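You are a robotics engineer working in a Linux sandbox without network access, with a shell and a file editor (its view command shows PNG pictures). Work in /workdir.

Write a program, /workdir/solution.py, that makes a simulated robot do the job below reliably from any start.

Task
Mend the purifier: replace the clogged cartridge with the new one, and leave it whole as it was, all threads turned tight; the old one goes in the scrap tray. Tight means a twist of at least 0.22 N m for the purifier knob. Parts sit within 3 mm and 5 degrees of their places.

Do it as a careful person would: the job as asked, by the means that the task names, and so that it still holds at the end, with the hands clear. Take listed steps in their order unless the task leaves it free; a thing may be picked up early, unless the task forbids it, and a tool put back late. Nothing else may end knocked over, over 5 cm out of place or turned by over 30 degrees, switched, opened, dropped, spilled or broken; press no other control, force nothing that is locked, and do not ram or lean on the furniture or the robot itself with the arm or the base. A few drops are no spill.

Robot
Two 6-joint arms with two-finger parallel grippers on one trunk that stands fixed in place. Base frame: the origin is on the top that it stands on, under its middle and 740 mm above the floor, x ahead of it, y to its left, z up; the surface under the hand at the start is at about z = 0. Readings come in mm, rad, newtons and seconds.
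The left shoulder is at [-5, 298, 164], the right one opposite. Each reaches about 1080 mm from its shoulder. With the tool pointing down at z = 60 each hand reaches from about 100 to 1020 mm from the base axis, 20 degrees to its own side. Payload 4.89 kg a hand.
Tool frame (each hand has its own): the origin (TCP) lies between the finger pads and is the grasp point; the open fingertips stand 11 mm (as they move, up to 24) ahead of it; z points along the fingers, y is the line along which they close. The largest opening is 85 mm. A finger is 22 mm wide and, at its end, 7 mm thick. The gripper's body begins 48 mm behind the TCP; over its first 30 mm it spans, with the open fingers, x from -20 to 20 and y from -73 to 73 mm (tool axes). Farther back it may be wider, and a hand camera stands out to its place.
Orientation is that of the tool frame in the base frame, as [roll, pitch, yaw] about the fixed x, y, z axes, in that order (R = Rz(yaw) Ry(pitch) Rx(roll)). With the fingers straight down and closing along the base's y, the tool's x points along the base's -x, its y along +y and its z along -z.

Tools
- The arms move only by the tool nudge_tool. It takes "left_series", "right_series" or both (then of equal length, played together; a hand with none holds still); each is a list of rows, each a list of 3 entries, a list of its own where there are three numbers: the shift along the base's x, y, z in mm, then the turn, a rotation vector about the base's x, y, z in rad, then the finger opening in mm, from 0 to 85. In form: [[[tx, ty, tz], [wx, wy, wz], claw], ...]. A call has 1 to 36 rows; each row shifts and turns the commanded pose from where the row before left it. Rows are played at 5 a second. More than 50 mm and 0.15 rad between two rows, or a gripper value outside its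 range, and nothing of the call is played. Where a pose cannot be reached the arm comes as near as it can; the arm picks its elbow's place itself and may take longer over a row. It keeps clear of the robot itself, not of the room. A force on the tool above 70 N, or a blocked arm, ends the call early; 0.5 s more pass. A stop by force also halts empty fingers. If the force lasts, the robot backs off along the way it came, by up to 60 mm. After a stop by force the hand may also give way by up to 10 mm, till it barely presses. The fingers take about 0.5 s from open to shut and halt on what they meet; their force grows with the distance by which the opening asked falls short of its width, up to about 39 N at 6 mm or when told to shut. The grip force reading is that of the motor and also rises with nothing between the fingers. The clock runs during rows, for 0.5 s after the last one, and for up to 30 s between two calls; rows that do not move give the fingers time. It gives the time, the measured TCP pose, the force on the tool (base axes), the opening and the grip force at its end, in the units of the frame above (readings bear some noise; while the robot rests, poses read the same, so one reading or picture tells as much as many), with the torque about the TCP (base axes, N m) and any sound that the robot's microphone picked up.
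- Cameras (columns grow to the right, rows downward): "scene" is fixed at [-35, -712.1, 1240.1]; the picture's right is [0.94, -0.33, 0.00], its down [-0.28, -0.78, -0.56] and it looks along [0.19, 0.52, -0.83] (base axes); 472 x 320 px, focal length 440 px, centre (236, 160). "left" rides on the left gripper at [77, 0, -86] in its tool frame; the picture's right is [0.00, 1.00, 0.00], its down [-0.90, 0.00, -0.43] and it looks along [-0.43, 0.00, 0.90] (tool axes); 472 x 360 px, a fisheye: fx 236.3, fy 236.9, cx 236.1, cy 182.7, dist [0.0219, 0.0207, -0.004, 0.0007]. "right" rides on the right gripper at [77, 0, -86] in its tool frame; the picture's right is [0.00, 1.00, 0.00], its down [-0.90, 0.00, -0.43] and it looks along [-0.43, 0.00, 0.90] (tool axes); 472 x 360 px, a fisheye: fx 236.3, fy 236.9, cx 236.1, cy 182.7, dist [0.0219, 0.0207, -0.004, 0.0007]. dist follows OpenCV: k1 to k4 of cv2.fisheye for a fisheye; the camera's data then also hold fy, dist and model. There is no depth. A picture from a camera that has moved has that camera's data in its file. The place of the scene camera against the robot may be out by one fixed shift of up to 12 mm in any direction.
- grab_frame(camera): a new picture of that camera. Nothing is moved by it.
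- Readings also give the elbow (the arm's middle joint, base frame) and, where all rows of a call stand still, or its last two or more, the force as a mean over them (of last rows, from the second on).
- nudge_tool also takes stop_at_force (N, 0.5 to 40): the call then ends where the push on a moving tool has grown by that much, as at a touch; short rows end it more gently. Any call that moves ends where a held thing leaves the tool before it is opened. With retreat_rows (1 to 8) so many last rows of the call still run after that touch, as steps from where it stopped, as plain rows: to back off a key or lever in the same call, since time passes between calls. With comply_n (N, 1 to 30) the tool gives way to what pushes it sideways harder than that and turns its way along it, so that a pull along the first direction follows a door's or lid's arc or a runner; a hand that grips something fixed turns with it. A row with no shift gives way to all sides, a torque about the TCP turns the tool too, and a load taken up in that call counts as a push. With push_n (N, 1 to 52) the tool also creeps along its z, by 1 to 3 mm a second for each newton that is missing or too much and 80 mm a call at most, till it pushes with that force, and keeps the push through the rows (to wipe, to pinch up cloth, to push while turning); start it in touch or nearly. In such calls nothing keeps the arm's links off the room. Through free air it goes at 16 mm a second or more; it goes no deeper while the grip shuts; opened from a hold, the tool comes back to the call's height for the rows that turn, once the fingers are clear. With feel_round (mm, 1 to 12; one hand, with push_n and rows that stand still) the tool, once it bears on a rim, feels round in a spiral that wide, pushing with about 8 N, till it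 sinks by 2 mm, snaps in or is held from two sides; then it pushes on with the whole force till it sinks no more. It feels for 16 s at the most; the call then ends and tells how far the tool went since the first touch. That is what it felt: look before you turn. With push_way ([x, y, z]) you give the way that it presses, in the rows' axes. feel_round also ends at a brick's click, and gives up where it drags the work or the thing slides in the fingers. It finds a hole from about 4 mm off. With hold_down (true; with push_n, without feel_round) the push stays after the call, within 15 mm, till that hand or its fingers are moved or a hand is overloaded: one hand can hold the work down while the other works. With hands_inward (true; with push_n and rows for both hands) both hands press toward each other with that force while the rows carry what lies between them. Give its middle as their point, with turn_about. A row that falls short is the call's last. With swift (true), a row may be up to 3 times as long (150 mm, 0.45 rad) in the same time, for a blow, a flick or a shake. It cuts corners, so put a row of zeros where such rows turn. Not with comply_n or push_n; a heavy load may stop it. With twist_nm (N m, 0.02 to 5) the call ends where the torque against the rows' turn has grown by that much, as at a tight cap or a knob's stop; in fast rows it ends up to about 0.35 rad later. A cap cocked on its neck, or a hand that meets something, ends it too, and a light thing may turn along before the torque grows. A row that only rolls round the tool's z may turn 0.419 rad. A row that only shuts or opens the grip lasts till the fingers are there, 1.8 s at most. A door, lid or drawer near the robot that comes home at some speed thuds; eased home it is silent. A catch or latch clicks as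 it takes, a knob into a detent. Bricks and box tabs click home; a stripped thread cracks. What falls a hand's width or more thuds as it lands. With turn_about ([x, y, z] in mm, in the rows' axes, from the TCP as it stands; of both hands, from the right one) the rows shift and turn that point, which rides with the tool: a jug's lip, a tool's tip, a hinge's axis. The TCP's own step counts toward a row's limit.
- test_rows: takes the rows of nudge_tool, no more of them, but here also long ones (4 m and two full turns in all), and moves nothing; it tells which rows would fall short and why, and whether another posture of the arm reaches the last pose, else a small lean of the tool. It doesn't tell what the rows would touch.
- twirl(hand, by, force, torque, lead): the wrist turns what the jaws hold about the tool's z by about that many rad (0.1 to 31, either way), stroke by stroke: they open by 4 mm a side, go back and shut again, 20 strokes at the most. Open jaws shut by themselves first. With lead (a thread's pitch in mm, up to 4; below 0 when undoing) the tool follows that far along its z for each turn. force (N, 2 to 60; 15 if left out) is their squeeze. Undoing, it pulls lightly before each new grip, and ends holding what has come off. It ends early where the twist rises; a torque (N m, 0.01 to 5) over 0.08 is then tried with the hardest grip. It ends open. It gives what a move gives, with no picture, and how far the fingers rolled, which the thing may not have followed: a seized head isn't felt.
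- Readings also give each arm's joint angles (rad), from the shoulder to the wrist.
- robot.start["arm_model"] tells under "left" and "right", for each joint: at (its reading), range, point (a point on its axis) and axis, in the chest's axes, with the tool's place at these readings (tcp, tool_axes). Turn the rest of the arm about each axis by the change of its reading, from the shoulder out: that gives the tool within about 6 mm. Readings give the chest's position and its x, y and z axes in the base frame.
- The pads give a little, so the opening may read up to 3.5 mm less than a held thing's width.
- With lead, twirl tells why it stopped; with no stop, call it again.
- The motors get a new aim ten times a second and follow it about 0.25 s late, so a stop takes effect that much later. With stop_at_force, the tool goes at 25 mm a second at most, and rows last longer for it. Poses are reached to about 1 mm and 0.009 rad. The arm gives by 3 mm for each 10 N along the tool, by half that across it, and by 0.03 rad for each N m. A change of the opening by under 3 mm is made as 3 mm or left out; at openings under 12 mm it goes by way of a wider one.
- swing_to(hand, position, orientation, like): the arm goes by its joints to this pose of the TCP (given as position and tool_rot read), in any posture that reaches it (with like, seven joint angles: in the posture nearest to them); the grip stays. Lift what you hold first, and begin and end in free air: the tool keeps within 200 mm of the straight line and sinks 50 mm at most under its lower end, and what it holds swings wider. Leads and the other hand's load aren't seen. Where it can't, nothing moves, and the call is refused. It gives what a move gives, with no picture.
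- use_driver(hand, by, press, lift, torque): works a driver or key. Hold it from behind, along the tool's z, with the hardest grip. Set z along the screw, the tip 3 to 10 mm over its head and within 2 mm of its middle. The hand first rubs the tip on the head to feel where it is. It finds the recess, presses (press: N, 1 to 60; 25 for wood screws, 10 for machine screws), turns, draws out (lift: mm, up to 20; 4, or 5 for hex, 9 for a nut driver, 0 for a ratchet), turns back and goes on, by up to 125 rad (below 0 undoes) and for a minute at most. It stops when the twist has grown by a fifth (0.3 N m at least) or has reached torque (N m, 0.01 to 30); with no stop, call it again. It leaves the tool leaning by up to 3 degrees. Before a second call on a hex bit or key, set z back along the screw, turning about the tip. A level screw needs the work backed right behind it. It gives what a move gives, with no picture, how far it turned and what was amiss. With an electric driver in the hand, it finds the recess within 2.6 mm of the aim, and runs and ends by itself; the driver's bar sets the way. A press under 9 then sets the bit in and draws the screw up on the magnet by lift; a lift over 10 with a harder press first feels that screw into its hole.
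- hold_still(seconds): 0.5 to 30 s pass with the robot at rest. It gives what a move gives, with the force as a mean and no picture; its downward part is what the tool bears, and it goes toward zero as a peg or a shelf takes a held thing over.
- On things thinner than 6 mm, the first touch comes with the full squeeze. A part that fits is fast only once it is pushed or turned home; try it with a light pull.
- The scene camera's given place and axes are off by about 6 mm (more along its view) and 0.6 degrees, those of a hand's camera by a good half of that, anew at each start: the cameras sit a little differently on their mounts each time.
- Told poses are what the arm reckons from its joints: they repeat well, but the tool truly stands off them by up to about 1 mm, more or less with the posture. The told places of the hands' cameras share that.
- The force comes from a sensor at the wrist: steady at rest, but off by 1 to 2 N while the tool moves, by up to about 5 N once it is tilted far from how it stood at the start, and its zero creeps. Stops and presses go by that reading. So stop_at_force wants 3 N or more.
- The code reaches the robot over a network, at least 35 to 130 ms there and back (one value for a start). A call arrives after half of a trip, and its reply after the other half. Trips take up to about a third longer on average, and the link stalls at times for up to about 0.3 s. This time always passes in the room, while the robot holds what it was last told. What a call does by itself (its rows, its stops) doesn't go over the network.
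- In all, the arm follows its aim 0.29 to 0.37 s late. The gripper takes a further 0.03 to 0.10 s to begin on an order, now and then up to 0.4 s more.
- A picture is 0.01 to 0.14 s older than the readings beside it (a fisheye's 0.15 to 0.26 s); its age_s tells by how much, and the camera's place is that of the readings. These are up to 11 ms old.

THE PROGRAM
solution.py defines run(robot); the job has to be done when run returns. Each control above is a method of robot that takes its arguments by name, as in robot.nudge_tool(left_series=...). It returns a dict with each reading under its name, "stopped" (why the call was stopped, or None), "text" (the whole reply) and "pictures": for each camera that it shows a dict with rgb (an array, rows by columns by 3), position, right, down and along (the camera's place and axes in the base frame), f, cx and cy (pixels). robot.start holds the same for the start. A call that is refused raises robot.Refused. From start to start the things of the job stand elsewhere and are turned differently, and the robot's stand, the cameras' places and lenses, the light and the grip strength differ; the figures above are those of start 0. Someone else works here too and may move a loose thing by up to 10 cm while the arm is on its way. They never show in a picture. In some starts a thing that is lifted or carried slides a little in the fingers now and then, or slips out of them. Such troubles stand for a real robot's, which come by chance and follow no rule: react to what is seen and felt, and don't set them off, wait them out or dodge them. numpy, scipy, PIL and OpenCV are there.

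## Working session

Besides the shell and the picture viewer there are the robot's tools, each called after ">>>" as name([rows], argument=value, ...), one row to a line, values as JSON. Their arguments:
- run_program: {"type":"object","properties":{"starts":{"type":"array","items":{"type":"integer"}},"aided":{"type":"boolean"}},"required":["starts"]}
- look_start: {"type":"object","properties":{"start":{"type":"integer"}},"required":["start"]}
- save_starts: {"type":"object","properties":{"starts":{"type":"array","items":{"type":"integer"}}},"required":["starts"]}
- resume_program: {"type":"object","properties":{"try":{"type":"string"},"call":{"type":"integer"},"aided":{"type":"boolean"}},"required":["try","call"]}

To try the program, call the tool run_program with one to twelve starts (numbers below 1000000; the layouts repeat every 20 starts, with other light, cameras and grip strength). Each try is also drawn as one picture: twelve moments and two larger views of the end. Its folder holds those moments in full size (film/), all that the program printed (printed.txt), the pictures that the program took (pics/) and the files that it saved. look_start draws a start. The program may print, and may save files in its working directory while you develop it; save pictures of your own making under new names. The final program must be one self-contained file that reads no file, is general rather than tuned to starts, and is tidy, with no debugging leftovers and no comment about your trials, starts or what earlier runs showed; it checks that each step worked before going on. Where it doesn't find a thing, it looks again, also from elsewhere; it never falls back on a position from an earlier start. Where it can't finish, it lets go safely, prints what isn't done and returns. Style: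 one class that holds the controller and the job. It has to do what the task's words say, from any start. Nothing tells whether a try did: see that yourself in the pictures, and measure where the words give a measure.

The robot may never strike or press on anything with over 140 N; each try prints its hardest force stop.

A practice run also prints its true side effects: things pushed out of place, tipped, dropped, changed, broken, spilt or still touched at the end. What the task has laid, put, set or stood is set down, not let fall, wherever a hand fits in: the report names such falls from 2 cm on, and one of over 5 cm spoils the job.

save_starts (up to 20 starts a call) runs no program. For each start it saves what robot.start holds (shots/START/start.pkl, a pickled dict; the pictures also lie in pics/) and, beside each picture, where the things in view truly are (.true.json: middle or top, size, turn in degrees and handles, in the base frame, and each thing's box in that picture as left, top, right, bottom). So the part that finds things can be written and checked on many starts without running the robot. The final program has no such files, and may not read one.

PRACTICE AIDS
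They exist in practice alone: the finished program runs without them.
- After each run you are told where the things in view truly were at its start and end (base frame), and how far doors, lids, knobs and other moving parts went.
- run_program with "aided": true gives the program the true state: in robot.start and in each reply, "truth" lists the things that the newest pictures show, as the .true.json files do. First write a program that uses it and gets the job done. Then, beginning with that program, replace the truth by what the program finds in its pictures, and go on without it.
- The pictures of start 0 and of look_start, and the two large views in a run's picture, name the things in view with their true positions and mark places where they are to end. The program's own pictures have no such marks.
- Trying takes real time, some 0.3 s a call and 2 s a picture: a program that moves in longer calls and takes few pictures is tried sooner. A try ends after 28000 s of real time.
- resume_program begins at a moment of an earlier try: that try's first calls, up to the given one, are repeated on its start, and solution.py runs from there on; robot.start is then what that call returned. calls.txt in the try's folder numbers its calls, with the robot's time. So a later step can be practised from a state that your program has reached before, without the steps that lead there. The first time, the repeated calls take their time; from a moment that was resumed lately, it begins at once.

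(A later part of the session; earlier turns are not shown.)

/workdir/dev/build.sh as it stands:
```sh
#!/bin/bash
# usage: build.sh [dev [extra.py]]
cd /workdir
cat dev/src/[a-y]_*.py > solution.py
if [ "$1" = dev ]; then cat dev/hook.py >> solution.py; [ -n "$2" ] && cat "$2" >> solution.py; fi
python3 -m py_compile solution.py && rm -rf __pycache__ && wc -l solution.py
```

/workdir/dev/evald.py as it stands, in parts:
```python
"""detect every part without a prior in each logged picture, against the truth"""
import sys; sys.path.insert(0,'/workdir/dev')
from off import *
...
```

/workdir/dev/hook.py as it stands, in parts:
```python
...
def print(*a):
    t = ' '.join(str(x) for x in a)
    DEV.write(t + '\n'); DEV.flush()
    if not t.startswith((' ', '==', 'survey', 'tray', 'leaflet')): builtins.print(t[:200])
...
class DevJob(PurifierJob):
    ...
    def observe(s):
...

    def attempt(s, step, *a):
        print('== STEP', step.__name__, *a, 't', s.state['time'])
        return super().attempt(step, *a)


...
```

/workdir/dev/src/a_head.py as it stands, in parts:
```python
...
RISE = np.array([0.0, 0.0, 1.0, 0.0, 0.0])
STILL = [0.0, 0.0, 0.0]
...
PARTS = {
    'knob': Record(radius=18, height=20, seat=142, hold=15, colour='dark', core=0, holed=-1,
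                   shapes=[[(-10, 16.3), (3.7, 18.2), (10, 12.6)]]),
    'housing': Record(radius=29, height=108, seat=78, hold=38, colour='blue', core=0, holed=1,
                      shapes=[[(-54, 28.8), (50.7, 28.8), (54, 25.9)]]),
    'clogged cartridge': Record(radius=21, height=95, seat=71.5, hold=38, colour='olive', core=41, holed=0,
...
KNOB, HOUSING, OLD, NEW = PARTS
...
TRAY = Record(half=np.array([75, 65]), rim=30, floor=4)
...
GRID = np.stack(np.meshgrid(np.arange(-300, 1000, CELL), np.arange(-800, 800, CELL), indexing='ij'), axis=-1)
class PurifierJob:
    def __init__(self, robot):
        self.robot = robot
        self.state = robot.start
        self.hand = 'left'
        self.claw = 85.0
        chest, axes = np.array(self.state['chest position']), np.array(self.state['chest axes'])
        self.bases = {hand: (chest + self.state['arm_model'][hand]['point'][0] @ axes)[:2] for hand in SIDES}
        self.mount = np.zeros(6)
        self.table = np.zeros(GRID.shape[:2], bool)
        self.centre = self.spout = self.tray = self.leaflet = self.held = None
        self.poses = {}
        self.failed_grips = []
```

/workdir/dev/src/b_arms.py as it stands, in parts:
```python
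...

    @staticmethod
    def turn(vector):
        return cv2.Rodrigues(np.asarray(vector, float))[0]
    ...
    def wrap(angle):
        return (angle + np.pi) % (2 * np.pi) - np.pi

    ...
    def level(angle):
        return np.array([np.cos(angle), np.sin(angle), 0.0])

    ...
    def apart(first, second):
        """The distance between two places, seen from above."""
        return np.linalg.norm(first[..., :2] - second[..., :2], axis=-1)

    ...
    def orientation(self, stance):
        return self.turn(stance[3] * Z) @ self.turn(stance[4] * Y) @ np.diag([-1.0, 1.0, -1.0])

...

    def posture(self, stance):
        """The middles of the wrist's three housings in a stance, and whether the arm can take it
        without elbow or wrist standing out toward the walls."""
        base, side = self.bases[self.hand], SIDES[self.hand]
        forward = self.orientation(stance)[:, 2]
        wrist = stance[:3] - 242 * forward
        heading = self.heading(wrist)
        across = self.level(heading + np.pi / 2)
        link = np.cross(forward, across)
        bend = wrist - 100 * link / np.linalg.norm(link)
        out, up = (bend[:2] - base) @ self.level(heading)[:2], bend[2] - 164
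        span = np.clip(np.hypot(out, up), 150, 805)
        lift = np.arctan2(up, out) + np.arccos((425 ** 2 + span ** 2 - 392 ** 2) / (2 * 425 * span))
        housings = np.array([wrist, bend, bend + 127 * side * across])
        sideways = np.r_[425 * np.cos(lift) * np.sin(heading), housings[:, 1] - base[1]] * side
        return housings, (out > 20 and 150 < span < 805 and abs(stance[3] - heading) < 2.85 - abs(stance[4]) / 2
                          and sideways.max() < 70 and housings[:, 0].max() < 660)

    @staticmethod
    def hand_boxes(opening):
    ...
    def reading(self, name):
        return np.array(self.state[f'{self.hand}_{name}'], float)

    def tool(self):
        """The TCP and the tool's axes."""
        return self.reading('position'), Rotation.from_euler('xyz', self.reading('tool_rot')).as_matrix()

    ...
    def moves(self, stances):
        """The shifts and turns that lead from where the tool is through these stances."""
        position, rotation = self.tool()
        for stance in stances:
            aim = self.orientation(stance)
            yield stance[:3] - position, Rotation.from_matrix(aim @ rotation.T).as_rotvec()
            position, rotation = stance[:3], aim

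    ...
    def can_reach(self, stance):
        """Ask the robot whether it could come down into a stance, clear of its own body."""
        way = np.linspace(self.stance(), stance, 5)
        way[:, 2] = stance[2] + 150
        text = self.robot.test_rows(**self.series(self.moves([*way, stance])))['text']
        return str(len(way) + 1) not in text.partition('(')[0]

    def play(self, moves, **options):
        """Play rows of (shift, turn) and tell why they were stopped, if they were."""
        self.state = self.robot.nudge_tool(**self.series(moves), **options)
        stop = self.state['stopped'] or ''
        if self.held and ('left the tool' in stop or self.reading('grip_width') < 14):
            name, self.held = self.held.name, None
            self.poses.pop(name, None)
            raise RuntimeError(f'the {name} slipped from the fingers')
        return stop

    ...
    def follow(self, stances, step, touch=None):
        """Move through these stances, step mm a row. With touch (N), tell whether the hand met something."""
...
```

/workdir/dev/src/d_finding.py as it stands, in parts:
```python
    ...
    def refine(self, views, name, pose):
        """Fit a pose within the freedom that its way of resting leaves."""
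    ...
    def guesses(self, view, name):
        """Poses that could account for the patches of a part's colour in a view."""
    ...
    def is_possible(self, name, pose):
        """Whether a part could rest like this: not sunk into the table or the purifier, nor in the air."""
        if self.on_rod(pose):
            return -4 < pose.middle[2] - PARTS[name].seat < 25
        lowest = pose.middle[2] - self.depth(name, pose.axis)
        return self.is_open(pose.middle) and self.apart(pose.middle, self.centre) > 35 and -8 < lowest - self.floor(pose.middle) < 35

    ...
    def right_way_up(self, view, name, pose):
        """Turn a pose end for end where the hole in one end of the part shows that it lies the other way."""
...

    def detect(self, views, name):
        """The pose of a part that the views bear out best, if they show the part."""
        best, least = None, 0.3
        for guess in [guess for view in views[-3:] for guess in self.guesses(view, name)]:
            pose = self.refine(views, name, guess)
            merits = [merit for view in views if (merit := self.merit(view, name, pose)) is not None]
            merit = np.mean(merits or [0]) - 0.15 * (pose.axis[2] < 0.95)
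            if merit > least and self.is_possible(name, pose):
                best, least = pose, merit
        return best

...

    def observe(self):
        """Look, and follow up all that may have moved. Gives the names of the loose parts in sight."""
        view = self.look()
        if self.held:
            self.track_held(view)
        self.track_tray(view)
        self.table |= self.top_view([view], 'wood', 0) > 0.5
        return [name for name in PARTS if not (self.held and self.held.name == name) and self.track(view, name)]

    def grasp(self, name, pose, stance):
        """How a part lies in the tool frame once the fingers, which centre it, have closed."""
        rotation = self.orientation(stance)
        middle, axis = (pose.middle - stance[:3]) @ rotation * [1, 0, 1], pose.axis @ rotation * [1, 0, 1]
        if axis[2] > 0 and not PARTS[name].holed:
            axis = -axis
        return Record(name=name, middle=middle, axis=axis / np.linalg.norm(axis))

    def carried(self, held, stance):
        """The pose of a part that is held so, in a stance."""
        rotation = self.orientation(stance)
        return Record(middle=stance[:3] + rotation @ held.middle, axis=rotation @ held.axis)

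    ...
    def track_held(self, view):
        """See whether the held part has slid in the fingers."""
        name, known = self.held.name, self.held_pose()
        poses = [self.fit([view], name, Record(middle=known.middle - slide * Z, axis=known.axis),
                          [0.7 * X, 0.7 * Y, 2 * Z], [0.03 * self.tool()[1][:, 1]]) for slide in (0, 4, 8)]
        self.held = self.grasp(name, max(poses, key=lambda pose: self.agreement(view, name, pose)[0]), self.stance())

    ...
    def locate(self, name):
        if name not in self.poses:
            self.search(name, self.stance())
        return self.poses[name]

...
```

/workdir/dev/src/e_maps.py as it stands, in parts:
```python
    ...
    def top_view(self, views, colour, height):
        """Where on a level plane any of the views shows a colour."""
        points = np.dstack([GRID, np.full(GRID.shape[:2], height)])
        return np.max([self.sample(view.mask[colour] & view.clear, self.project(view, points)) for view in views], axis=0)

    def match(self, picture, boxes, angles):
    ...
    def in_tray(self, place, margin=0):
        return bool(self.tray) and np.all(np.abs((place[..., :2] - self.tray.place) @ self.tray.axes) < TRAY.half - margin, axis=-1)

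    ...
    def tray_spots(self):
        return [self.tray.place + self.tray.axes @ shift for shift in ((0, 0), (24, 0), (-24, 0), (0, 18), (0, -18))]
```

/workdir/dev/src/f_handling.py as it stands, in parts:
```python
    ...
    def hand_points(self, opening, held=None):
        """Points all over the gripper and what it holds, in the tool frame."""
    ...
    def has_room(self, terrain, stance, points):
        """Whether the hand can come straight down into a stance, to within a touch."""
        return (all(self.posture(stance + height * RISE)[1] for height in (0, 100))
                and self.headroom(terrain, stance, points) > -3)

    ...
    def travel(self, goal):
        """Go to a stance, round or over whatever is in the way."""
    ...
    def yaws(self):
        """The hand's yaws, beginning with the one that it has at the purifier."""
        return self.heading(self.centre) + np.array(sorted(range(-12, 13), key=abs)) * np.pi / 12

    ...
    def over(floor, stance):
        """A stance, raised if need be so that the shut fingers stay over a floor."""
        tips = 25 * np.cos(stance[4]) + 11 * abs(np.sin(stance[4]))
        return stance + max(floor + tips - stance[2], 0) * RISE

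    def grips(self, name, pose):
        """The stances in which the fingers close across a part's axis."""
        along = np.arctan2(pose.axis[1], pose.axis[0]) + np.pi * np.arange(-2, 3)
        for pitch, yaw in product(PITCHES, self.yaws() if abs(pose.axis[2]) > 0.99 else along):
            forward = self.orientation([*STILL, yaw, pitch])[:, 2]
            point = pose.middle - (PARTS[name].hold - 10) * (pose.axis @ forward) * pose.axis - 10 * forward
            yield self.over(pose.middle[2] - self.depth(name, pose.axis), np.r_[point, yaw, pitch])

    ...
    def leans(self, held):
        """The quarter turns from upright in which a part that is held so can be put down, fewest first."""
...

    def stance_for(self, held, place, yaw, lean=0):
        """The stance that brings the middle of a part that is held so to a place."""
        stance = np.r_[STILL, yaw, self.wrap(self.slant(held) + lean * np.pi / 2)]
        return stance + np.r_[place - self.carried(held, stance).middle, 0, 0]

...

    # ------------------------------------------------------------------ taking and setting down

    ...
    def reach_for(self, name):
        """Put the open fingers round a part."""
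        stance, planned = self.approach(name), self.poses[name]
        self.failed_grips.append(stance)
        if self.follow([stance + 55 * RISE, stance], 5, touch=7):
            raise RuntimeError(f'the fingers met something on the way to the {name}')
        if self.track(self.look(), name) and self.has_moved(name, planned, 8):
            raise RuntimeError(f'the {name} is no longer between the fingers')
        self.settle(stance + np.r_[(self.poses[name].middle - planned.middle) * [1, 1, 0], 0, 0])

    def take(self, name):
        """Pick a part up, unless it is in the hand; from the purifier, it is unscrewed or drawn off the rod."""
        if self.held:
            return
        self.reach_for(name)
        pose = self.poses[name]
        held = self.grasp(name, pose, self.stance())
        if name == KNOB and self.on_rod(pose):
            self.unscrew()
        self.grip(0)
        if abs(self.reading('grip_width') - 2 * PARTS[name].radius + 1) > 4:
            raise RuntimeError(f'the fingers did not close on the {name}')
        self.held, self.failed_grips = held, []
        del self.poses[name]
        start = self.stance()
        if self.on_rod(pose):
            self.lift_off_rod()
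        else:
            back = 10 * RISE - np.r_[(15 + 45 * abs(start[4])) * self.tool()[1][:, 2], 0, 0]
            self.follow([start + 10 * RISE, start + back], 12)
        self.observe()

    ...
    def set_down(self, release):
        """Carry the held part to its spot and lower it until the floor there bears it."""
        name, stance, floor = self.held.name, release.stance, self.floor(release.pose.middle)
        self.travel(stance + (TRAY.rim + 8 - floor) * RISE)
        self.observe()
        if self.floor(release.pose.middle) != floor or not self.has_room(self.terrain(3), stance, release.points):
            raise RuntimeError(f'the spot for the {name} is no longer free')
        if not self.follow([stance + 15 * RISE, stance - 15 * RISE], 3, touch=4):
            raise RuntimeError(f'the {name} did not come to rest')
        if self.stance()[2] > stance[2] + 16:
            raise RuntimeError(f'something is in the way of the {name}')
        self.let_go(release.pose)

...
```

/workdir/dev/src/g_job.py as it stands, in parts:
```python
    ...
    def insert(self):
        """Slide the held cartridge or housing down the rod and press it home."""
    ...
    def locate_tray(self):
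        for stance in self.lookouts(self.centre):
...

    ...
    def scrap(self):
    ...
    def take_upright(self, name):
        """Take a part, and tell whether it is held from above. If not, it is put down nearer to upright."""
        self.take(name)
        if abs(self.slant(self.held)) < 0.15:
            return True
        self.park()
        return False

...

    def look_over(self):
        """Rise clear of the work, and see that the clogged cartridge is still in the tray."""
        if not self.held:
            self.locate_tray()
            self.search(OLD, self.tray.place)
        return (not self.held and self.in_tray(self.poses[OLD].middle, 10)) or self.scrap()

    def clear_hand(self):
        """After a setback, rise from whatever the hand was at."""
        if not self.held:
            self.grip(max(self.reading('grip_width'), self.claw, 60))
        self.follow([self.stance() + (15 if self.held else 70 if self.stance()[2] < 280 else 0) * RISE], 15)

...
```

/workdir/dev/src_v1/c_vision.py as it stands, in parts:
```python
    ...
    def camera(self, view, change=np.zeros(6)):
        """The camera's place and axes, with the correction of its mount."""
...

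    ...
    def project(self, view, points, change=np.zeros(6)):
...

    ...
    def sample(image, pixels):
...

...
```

View /tmp/m.png

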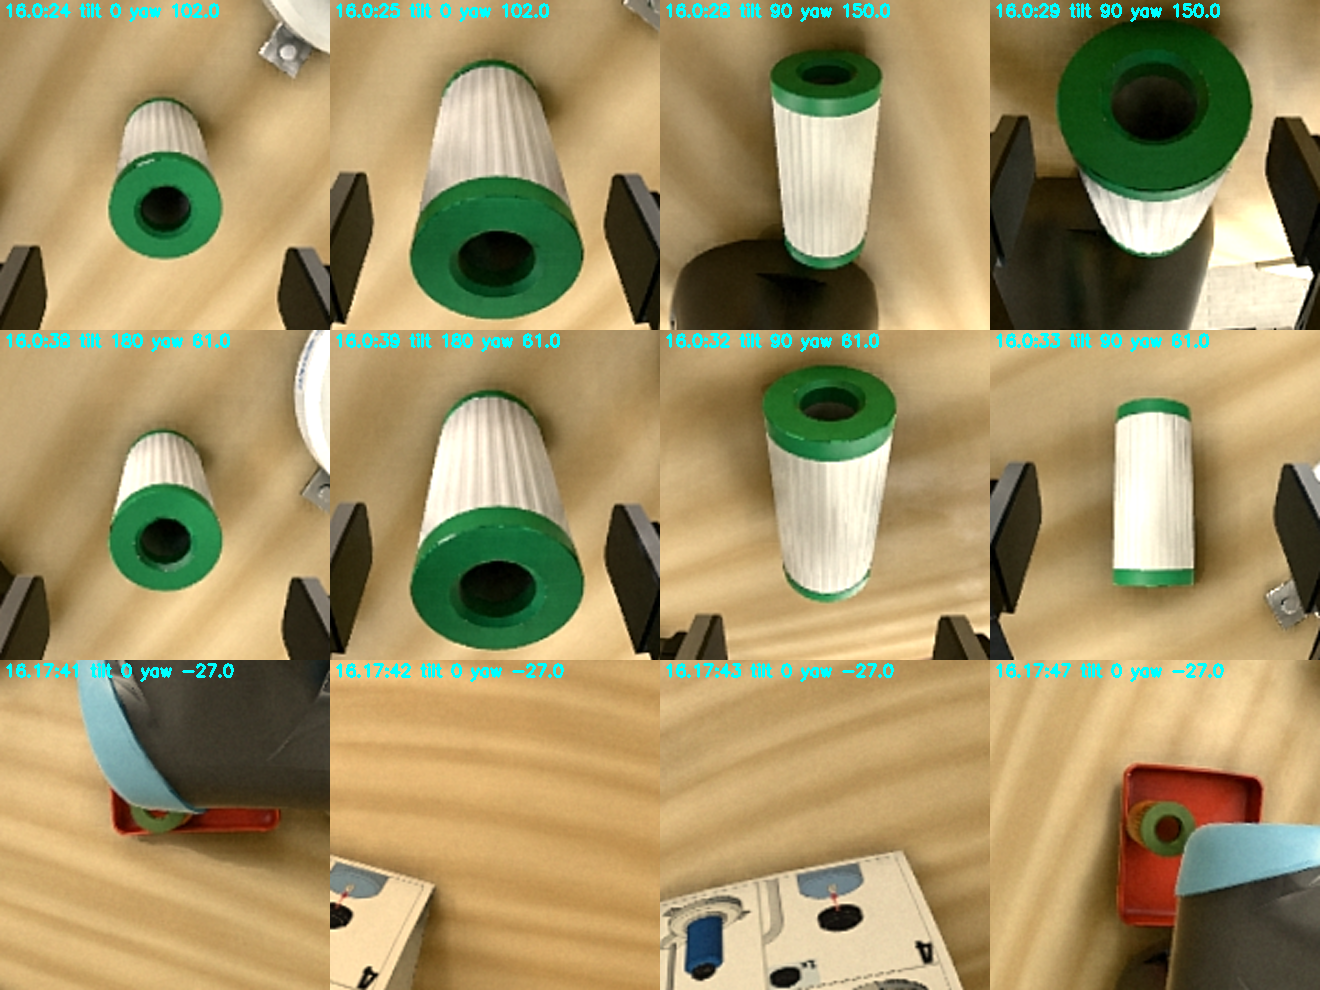

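```bash
cd /workdir && cat > dev/ed.py <<'E'
def sub(name, old, new, count=1):
    import glob
    path = glob.glob(f'/workdir/dev/src/{name}_*.py')[0] if len(name) == 1 else name
    s = open(path).read(); assert old in s, (path, old[:70]); open(path, 'w').write(s.replace(old, new, count))
def between(name, start, end, new):
    import glob
    path = glob.glob(f'/workdir/dev/src/{name}_*.py')[0] if len(name) == 1 else name
    s = open(path).read(); i = s.index(start); j = s.index(end, i + 1) if end else len(s); open(path, 'w').write(s[:i] + new + s[j:])
E
python3 - <<'E'
import sys; sys.path.insert(0,'/workdir/dev')
from ed import *
between('b',"    def posture(self, stance):","    @staticmethod\n    def hand_boxes",'''    def posture(self, stance):
        """The middles of the left wrist's three housings in a stance, and whether the arm can take it."""
        base, forward = self.bases['left'], self.orientation(stance)[:, 2]
        wrist = stance[:3] - 242 * forward
        heading = self.heading(wrist)
        across = self.level(heading + np.pi / 2)
        link = np.cross(forward, across)
        bend = wrist - 100 * link / np.linalg.norm(link)
        housings = np.array([wrist, bend, bend + 127 * across])
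        out, up = (bend[:2] - base) @ self.level(heading)[:2], bend[2] - 164
        span = np.clip(np.hypot(out, up), 205, 805)
        lift = np.arctan2(up, out) + np.arccos((425 ** 2 + span ** 2 - 392 ** 2) / (2 * 425 * span))
        in_range = out > 20 and 205 < span < 805 and abs(stance[3] - heading) < 2.85 - abs(stance[4]) / 2
        off_walls = max(425 * np.cos(lift) * np.sin(heading), *(housings[:, 1] - base[1])) < 85 and housings[:, 0].max() < 660
        shoulder_free = all((pose.middle[:2] - base) @ self.level(heading)[:2] > 95 for pose in self.poses.values()
                            if pose.middle[2] > 40 and self.apart(pose.middle, base) < 250)
        return housings, in_range and off_walls and shoulder_free

''')
sub('b',"self.moves([*way, stance])","self.moves([*way, stance - 8 * RISE])")
sub('b',"""            name, self.held = self.held.name, None
            self.poses.pop(name, None)
""","""            name, self.held = self.held.name, None
            self.last_places[name] = self.tool()[0]
""")
sub('a',"        self.poses = {}\n        self.failed_grips = []\n","        self.poses, self.last_places = {}, {}\n        self.shunned = []\n")
between('d',"    def detect(self","    def observe(self",'''    def detect(self, views, name, least=0.3):
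        """The pose of a part that the views bear out best, if they show the part. One that lies is
        taken to have toppled with its top away from where it last was."""
        best = None
        for guess in [guess for view in views[-3:] for guess in self.guesses(view, name)]:
            pose = self.refine(views, name, guess)
            merits = [merit for view in views if (merit := self.merit(view, name, pose)) is not None]
            merit = np.mean(merits or [0]) - 0.15 * (pose.axis[2] < 0.95)
            if merit > least and self.is_possible(name, pose):
                best, least = pose, merit
        if best and best.axis[2] < 0.5 and (best.middle - self.last_places.get(name, best.middle))[:2] @ best.axis[:2] < 0:
            best.axis = -best.axis
        return best

    def coarseness(self, view, place):
        """How far along the table one pixel of a view reaches at a place."""
        sight = self.camera(view)[0] - place
        return sight @ sight / (view.lens['f'] * max(sight[2], 1))

    def track(self, view, name):
        """Bring a part's pose up to date, as far as the view is sharp enough; tell whether it shows the part."""
        known = self.poses.get(name)
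        pose = known and self.refine([view], name, known)
        merit = self.merit(view, name, pose) if pose else 0
        if merit is None:
            return False
        if merit < 0.35 or not self.is_possible(name, pose):
            pose = self.detect([view], name, 0.5 if known else 0.3)
        if not pose:
            return False
        coarseness = self.coarseness(view, pose.middle)
        if not known or coarseness < 1.5 or self.apart(known.middle, pose.middle) > 5 * coarseness:
            self.poses[name] = self.right_way_up(view, name, pose)
            self.last_places[name] = pose.middle if pose.axis[2] > 0.99 else pose.middle - 50 * self.poses[name].axis
        return True

''')
sub('d',"""        if axis[2] > 0 and not PARTS[name].holed:
            axis = -axis
""","")
sub('d',"for slide in (0, 4, 8)]","for slide in (0, 4, 9, 15, 22)]")
sub('e','''        points = np.dstack([GRID, np.full(GRID.shape[:2], height)])
        return np.max([self.sample(view.mask[colour] & view.clear, self.project(view, points)) for view in views], axis=0)''',
'''        points = np.dstack([GRID, np.full(GRID.shape[:2], height)])
        return np.max([self.sample(view.mask[colour] & view.clear, self.project(view, points))
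                       * (self.apart(GRID, view.origin) < 1.8 * (view.origin[2] - height)) for view in views], axis=0)''')
sub('e','"""Where on a level plane any of the views shows a colour."""','"""Where on a level plane any of the views, looking down steeply enough, shows a colour."""')
between('f',"    def stance_for(self","    # ------------------------------------------------------------------ taking",'''    def changes(self, held):
        """How often a part that is held so has yet to be put down and taken anew, to be held from above."""
        return (abs(self.slant(held)) > 0.15) + abs(self.leans(held)[0])

    def failures(self, stance):
        """How many stances like this one have failed since the last that worked."""
        return sum(np.linalg.norm((stance - failed) * [0.02, 0.02, 0, 1, 2]) < 0.5 for failed in self.shunned)

    def stance_for(self, held, place, yaw, lean=0):
        """The stance that brings the middle of a part that is held so to a place."""
        stance = np.r_[STILL, yaw, self.wrap(self.slant(held) + lean * np.pi / 2)]
        return stance + np.r_[place - self.carried(held, stance).middle, 0, 0]

    def release(self, held, spots):
        """How a part that is held so is best put down on one of these spots: as nearly upright as the
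        grip allows and, unless it is scrap, so that a better grip can follow. None where there is no way."""
        name, part = held.name, PARTS[held.name]
        terrain, wider = self.terrain(10, without=name), self.terrain(14, without=name)
        loaded, empty = self.hand_points(2 * part.radius + 20, held), self.hand_points(min(2 * part.radius + 28, 85))
        for lean, spot, yaw in product(self.leans(held), spots, self.yaws()):
            floor = self.floor(spot)
            place = np.r_[spot, floor + (part.radius if lean % 2 else part.height / 2)]
            stance = self.over(floor, self.stance_for(held, place, yaw, lean))
            pose = Record(middle=place, axis=self.carried(held, stance).axis)
            if self.failures(stance) or not self.has_room(terrain, stance, loaded):
                continue
            better = (grip for grip in self.grips(name, pose) if self.changes(self.grasp(name, pose, grip)) <= abs(lean))
            if (name == OLD or any(self.has_room(wider, grip, empty) for grip in better)) and self.can_reach(stance):
                return Record(stance=stance, pose=pose, points=loaded)
        return None

    def choose_grip(self, name):
        """The stance and the opening with which a part is best taken: with room to spare round the
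        fingers, with few changes of grip to follow, and unlike grips that have failed."""
        pose, options, suits_tray = self.poses[name], [], {}
        for stance in self.grips(name, pose):
            held = self.grasp(name, pose, stance)
            slant = round(self.slant(held), 1)
            if name == OLD and slant not in suits_tray:
                suits_tray[slant] = self.release(held, self.tray_spots()) is not None
            cost = 10 * (not suits_tray[slant]) + abs(stance[4]) if name == OLD else 10 * self.changes(held) + abs(slant)
            options += [(cost + 6 * self.failures(stance) + risk, margin, stance) for margin, risk in ((14, 0), (8, 4), (3, 15))]
        openings = {margin: min(2 * PARTS[name].radius + 9 + 1.3 * margin, 85) for _, margin, _ in options}
        checks = {margin: (self.terrain(margin, without=name), self.hand_points(opening)) for margin, opening in openings.items()}
        for _, margin, stance in sorted(options, key=lambda option: option[0]):
            terrain, points = checks[margin]
            if self.has_room(terrain, stance, points) and self.can_reach(stance):
                return stance, openings[margin]
        raise RuntimeError(f'the hand cannot get at the {name}')

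''')
sub('f',"        self.failed_grips.append(stance)\n","        self.shunned.append(stance)\n")
sub('f',"self.held, self.failed_grips = held, []","self.held, self.shunned = held, []")
sub('f',"""        self.travel(stance + (TRAY.rim + 8 - floor) * RISE)
""","""        self.shunned.append(stance)
        self.travel(stance + (TRAY.rim + 8 - floor) * RISE)
""")
sub('f',"        name, self.held = self.held.name, None\n        self.poses[name] = pose\n","        name, self.held, self.shunned = self.held.name, None, []\n        self.poses[name] = pose\n")
sub('g',"        if abs(self.slant(self.held)) < 0.15:\n            return True","        if not self.changes(self.held):\n            return True")
between('g',"    def look_over(self","    def clear_hand",'''    def look_over(self):
        """Rise clear of the work, and see that the clogged cartridge is still in the tray."""
        if not self.held:
            self.travel(np.r_[self.centre[:2], 340, self.heading(self.centre) + 1.6, 0])
            self.observe()
            self.locate_tray()
            if self.in_tray(self.locate(OLD).middle):
                return True
        self.scrap()
        return False

''')
sub('/workdir/dev/hook.py',"    def attempt(s","""    def follow(s, *a, **k):
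        try:
            return super().follow(*a, **k)
        except RuntimeError as e:
            if 'did not get' in str(e): print('   TEXT', s.state['text'].replace('\\n', ' | ')[:900], 'goal', a[0][-1])
            raise

    def attempt(s""")
E
cat > dev/x_drop.py <<'E'


def SETUP(job):
    """drop each part once at a random row of a carry"""
    seed = int(abs(job.robot.start['pictures']['left']['position'][0]) * 1000 + abs(job.robot.start['pictures']['scene']['position'][1]) * 10) + SEED
    rng = np.random.default_rng(seed)
    left = {n: rng.integers(1, 45) for n in PARTS if rng.random() < RATE}
    print('   planned drops', left)

    def hook(name, k):
        if name != 'nudge_tool' or not job.held or job.held.name not in left or len(k) > 1: return
        rows = k['left_series']
        for i, r in enumerate(rows[:30]):
            if np.linalg.norm(r[0]) > 3:
                left[job.held.name] -= 1
                if left[job.held.name] <= 0:
                    del left[job.held.name]
                    w = min(job.reading('grip_width') + 10, 85)
                    print('FORCED DROP', job.held.name, 'at', job.tool()[0] + np.sum([r[0] for r in rows[:i + 1]], axis=0))
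                    z = [[0, 0, 0], [0, 0, 0]]
                    return {'left_series': rows[:i] + [r[:2] + [w] for r in rows[i:i + 2]] + [z + [w], z + [w], z + [0.0], z + [0.0]]}
    job.robot.hook = hook


SEED, RATE = 0, 0.6
E
dev/build.sh dev
```

```text
1269 solution.py
```

>>> run_program(starts=[7,17,3,10,11,12,13,14,15,16,18,19], aided=true)

```text
start 7: the program ran to its end; ended at 645 s after 210 calls; force stops 0; side effects: none; picture: runs/017_start7/film.png
truly, at the start (base frame, mm): new cartridge middle [265.0, -168.0, 48.0], turned -91.0 degrees; purifier housing middle [185.0, -80.0, 78.0], turned -90.0 degrees; purifier knob middle [185.0, -80.0, 142.0], turned -90.0 degrees; scrap tray top [201.0, 283.0, 4.0], turned 81.0 degrees; purifier leaflet middle [543.0, 2.0, 133.0], turned -86.0 degrees
truly, at the end (base frame, mm): purifier housing middle [185.0, -80.0, 78.0], turned -74.0 degrees; purifier knob middle [185.0, -80.0, 142.0], turned 29.0 degrees; clogged cartridge middle [200.0, 289.0, 52.0], turned 90.0 degrees; scrap tray top [201.0, 283.0, 4.0], turned 81.0 degrees; purifier leaflet middle [543.0, 2.0, 133.0], turned -86.0 degrees
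The purifier is mended.
cpu 9.6 time 644.6 calls 210

start 17: the program ran to its end; ended at 756 s after 266 calls; force stops 0; side effects: none; picture: runs/017_start17/film.png
truly, at the start (base frame, mm): new cartridge middle [237.0, -257.0, 48.0], turned 96.0 degrees; purifier housing middle [235.0, -80.0, 78.0], turned -90.0 degrees; purifier knob middle [235.0, -80.0, 142.0], turned -90.0 degrees; scrap tray top [123.0, 264.0, 4.0], turned 108.0 degrees; purifier leaflet middle [500.0, -5.0, 133.0], turned -101.0 degrees
truly, at the end (base frame, mm): purifier housing middle [234.0, -81.0, 78.0], turned -94.0 degrees; purifier knob middle [235.0, -80.0, 142.0], turned 33.0 degrees; clogged cartridge middle [128.0, 253.0, 52.0], turned -30.0 degrees; scrap tray top [123.0, 264.0, 4.0], turned 108.0 degrees; purifier leaflet middle [500.0, -5.0, 133.0], turned -101.0 degrees
Setback: the housing slipped from the fingers.
The purifier is mended.
cpu 11.7 time 755.6 calls 266

start 3: the program ran to its end; ended at 624 s after 206 calls; force stops 0; side effects: none; picture: runs/017_start3/film.png
truly, at the start (base frame, mm): new cartridge middle [294.0, -176.0, 48.0], turned 86.0 degrees; purifier housing middle [235.0, -80.0, 78.0], turned -90.0 degrees; purifier knob middle [235.0, -80.0, 142.0], turned -90.0 degrees; scrap tray top [215.0, 195.0, 4.0], turned 122.0 degrees; purifier leaflet middle [536.0, -34.0, 133.0], turned -71.0 degrees
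truly, at the end (base frame, mm): purifier housing middle [235.0, -81.0, 78.0], turned -90.0 degrees; purifier knob middle [235.0, -80.0, 142.0], turned 36.0 degrees; clogged cartridge middle [211.0, 199.0, 52.0], turned -165.0 degrees; scrap tray top [215.0, 195.0, 4.0], turned 122.0 degrees; purifier leaflet middle [536.0, -34.0, 133.0], turned -71.0 degrees; scrap tray middle [215.0, 195.0, 15.0], turned -58.0 degrees
The purifier is mended.
cpu 9.3 time 624.4 calls 206

start 10: the program ran to its end; ended at 639 s after 210 calls; force stops 0; side effects: none; picture: runs/017_start10/film.png
truly, at the start (base frame, mm): new cartridge middle [275.0, -368.0, 48.0], turned -115.0 degrees; purifier housing middle [185.0, -80.0, 78.0], turned -90.0 degrees; purifier knob middle [185.0, -80.0, 142.0], turned -90.0 degrees; scrap tray top [186.0, 185.0, 4.0], turned 88.0 degrees; purifier leaflet middle [539.0, 3.0, 133.0], turned -88.0 degrees
truly, at the end (base frame, mm): purifier housing middle [185.0, -81.0, 78.0], turned -30.0 degrees; purifier knob middle [185.0, -80.0, 142.0], turned 15.0 degrees; clogged cartridge middle [189.0, 191.0, 52.0], turned -165.0 degrees; scrap tray top [186.0, 185.0, 4.0], turned 88.0 degrees; scrap tray middle [186.0, 185.0, 15.0], turned -92.0 degrees; purifier leaflet middle [539.0, 3.0, 133.0], turned -88.0 degrees
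Setback: the new cartridge slipped from the fingers.
The purifier is mended.
cpu 8.5 time 638.8 calls 210

start 11: the program ran to its end; ended at 617 s after 187 calls; force stops 0; side effects: none; picture: runs/017_start11/film.png
truly, at the start (base frame, mm): new cartridge middle [230.0, -283.0, 48.0], turned -125.0 degrees; purifier housing middle [285.0, -130.0, 78.0], turned -90.0 degrees; purifier knob middle [285.0, -130.0, 142.0], turned -90.0 degrees; scrap tray top [237.0, 196.0, 4.0], turned 122.0 degrees; purifier leaflet middle [577.0, 72.0, 133.0], turned -87.0 degrees
truly, at the end (base frame, mm): purifier housing middle [284.0, -131.0, 78.0], turned -89.0 degrees; purifier knob middle [285.0, -130.0, 142.0], turned 36.0 degrees; clogged cartridge middle [252.0, 204.0, 52.0], turned -90.0 degrees; scrap tray top [237.0, 196.0, 4.0], turned 122.0 degrees; purifier leaflet middle [577.0, 72.0, 133.0], turned -87.0 degrees
The purifier is mended.
cpu 7.9 time 617.3 calls 187

start 12: the program ran to its end; ended at 631 s after 186 calls; force stops 0; side effects: none; picture: runs/017_start12/film.png
truly, at the start (base frame, mm): new cartridge middle [234.0, -283.0, 48.0], turned -175.0 degrees; purifier housing middle [285.0, -80.0, 78.0], turned -90.0 degrees; purifier knob middle [285.0, -80.0, 142.0], turned -90.0 degrees; scrap tray top [190.0, 171.0, 4.0], turned 119.0 degrees; purifier leaflet middle [553.0, 214.0, 133.0], turned -89.0 degrees
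truly, at the end (base frame, mm): purifier housing middle [286.0, -80.0, 78.0], turned -90.0 degrees; purifier knob middle [285.0, -80.0, 142.0], turned 31.0 degrees; clogged cartridge middle [187.0, 183.0, 52.0], turned 180.0 degrees; scrap tray top [190.0, 171.0, 4.0], turned 119.0 degrees; scrap tray middle [190.0, 171.0, 15.0], turned -61.0 degrees
The purifier is mended.
cpu 7.9 time 630.4 calls 186

start 13: the program ran to its end; ended at 916 s after 365 calls; force stops 0; side effects: none; picture: runs/017_start13/film.png
truly, at the start (base frame, mm): new cartridge middle [219.0, -254.0, 48.0], turned 116.0 degrees; purifier housing middle [285.0, -130.0, 78.0], turned -90.0 degrees; purifier knob middle [285.0, -130.0, 142.0], turned -90.0 degrees; scrap tray top [201.0, 235.0, 4.0], turned 61.0 degrees; purifier leaflet middle [577.0, 60.0, 133.0], turned -99.0 degrees
truly, at the end (base frame, mm): purifier housing middle [285.0, -130.0, 78.0], turned 59.0 degrees; purifier knob middle [285.0, -130.0, 142.0], turned -3.0 degrees; clogged cartridge middle [196.0, 245.0, 52.0], turned 158.0 degrees; scrap tray top [201.0, 235.0, 4.0], turned 61.0 degrees; purifier leaflet middle [577.0, 60.0, 133.0], turned -99.0 degrees
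Setback: the clogged cartridge slipped from the fingers.
Setback: the housing slipped from the fingers.
Setback: the housing slipped from the fingers.
Setback: the housing is no longer between the fingers.
Setback: the knob did not catch its thread.
Setback: the knob did not catch its thread.
Setback: the knob did not catch its thread.
Setback: the knob did not catch its thread.
Setback: the knob did not catch its thread.
Setback: the knob did not catch its thread.
Setback: the knob did not catch its thread.
The purifier is mended.
cpu 13.5 time 916.1 calls 365

start 14: the program ran to its end; ended at 634 s after 198 calls; force stops 0; side effects: none; picture: runs/017_start14/film.png
truly, at the start (base frame, mm): new cartridge middle [283.0, -309.0, 48.0], turned -128.0 degrees; purifier housing middle [285.0, -80.0, 78.0], turned -90.0 degrees; purifier knob middle [285.0, -80.0, 142.0], turned -90.0 degrees; scrap tray top [192.0, 277.0, 4.0], turned 121.0 degrees; purifier leaflet middle [578.0, 74.0, 133.0], turned -69.0 degrees
truly, at the end (base frame, mm): purifier housing middle [284.0, -80.0, 78.0], turned -86.0 degrees; purifier knob middle [285.0, -80.0, 142.0], turned 40.0 degrees; clogged cartridge middle [192.0, 284.0, 52.0], turned 90.0 degrees; scrap tray top [192.0, 277.0, 4.0], turned 121.0 degrees; purifier leaflet middle [578.0, 74.0, 133.0], turned -69.0 degrees
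The purifier is mended.
cpu 7.8 time 633.6 calls 198

start 15: the program ran to its end; ended at 624 s after 178 calls; force stops 0; side effects: none; picture: runs/017_start15/film.png
truly, at the start (base frame, mm): new cartridge middle [283.0, -180.0, 48.0], turned -168.0 degrees; purifier housing middle [285.0, -30.0, 78.0], turned -90.0 degrees; purifier knob middle [285.0, -30.0, 142.0], turned -90.0 degrees; scrap tray top [243.0, 283.0, 4.0], turned 92.0 degrees; purifier leaflet middle [657.0, 219.0, 133.0], turned -89.0 degrees
truly, at the end (base frame, mm): purifier housing middle [286.0, -31.0, 78.0], turned -90.0 degrees; purifier knob middle [285.0, -30.0, 142.0], turned 13.0 degrees; clogged cartridge middle [244.0, 283.0, 52.0], turned 179.0 degrees; scrap tray top [243.0, 283.0, 4.0], turned 92.0 degrees
The purifier is mended.
cpu 7.9 time 623.4 calls 178

start 16: the program ran to its end; ended at 624 s after 187 calls; force stops 0; side effects: none; picture: runs/017_start16/film.png
truly, at the start (base frame, mm): new cartridge middle [253.0, -313.0, 48.0], turned 12.0 degrees; purifier housing middle [285.0, -30.0, 78.0], turned -90.0 degrees; purifier knob middle [285.0, -30.0, 142.0], turned -90.0 degrees; scrap tray top [171.0, 214.0, 4.0], turned 125.0 degrees; purifier leaflet middle [595.0, 182.0, 133.0], turned -102.0 degrees
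truly, at the end (base frame, mm): purifier housing middle [285.0, -31.0, 78.0], turned -90.0 degrees; purifier knob middle [285.0, -30.0, 142.0], turned 25.0 degrees; clogged cartridge middle [167.0, 219.0, 52.0], turned 163.0 degrees; scrap tray top [171.0, 214.0, 4.0], turned 125.0 degrees; scrap tray middle [171.0, 214.0, 15.0], turned -55.0 degrees
The purifier is mended.
cpu 6.8 time 624.2 calls 187

start 18: the program ran to its end; ended at 593 s after 184 calls; force stops 0; side effects: none; picture: runs/017_start18/film.png
truly, at the start (base frame, mm): new cartridge middle [354.0, -332.0, 48.0], turned 79.0 degrees; purifier housing middle [285.0, -80.0, 78.0], turned -90.0 degrees; purifier knob middle [285.0, -80.0, 142.0], turned -90.0 degrees; scrap tray top [282.0, 206.0, 4.0], turned 61.0 degrees; purifier leaflet middle [588.0, 83.0, 133.0], turned -88.0 degrees
truly, at the end (base frame, mm): purifier housing middle [286.0, -80.0, 78.0], turned -90.0 degrees; purifier knob middle [285.0, -80.0, 142.0], turned 39.0 degrees; clogged cartridge middle [281.0, 206.0, 52.0], turned -90.0 degrees; scrap tray top [282.0, 206.0, 4.0], turned 61.0 degrees; purifier leaflet middle [588.0, 83.0, 133.0], turned -88.0 degrees; scrap tray middle [282.0, 206.0, 15.0], turned -119.0 degrees
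The purifier is mended.
cpu 7.8 time 592.5 calls 184

start 19: the program ran to its end; ended at 633 s after 200 calls; force stops 0; side effects: none; picture: runs/017_start19/film.png
truly, at the start (base frame, mm): new cartridge middle [214.0, -357.0, 48.0], turned -82.0 degrees; purifier housing middle [235.0, -30.0, 78.0], turned -90.0 degrees; purifier knob middle [235.0, -30.0, 142.0], turned -90.0 degrees; scrap tray top [247.0, 175.0, 4.0], turned 62.0 degrees; purifier leaflet middle [544.0, 236.0, 133.0], turned -89.0 degrees
truly, at the end (base frame, mm): purifier housing middle [235.0, -30.0, 78.0], turned -89.0 degrees; purifier knob middle [235.0, -30.0, 142.0], turned 35.0 degrees; clogged cartridge middle [258.0, 201.0, 52.0], turned -91.0 degrees; scrap tray top [248.0, 175.0, 4.0], turned 62.0 degrees; scrap tray middle [248.0, 175.0, 15.0], turned -118.0 degrees
The purifier is mended.
cpu 6.5 time 632.6 calls 200
```

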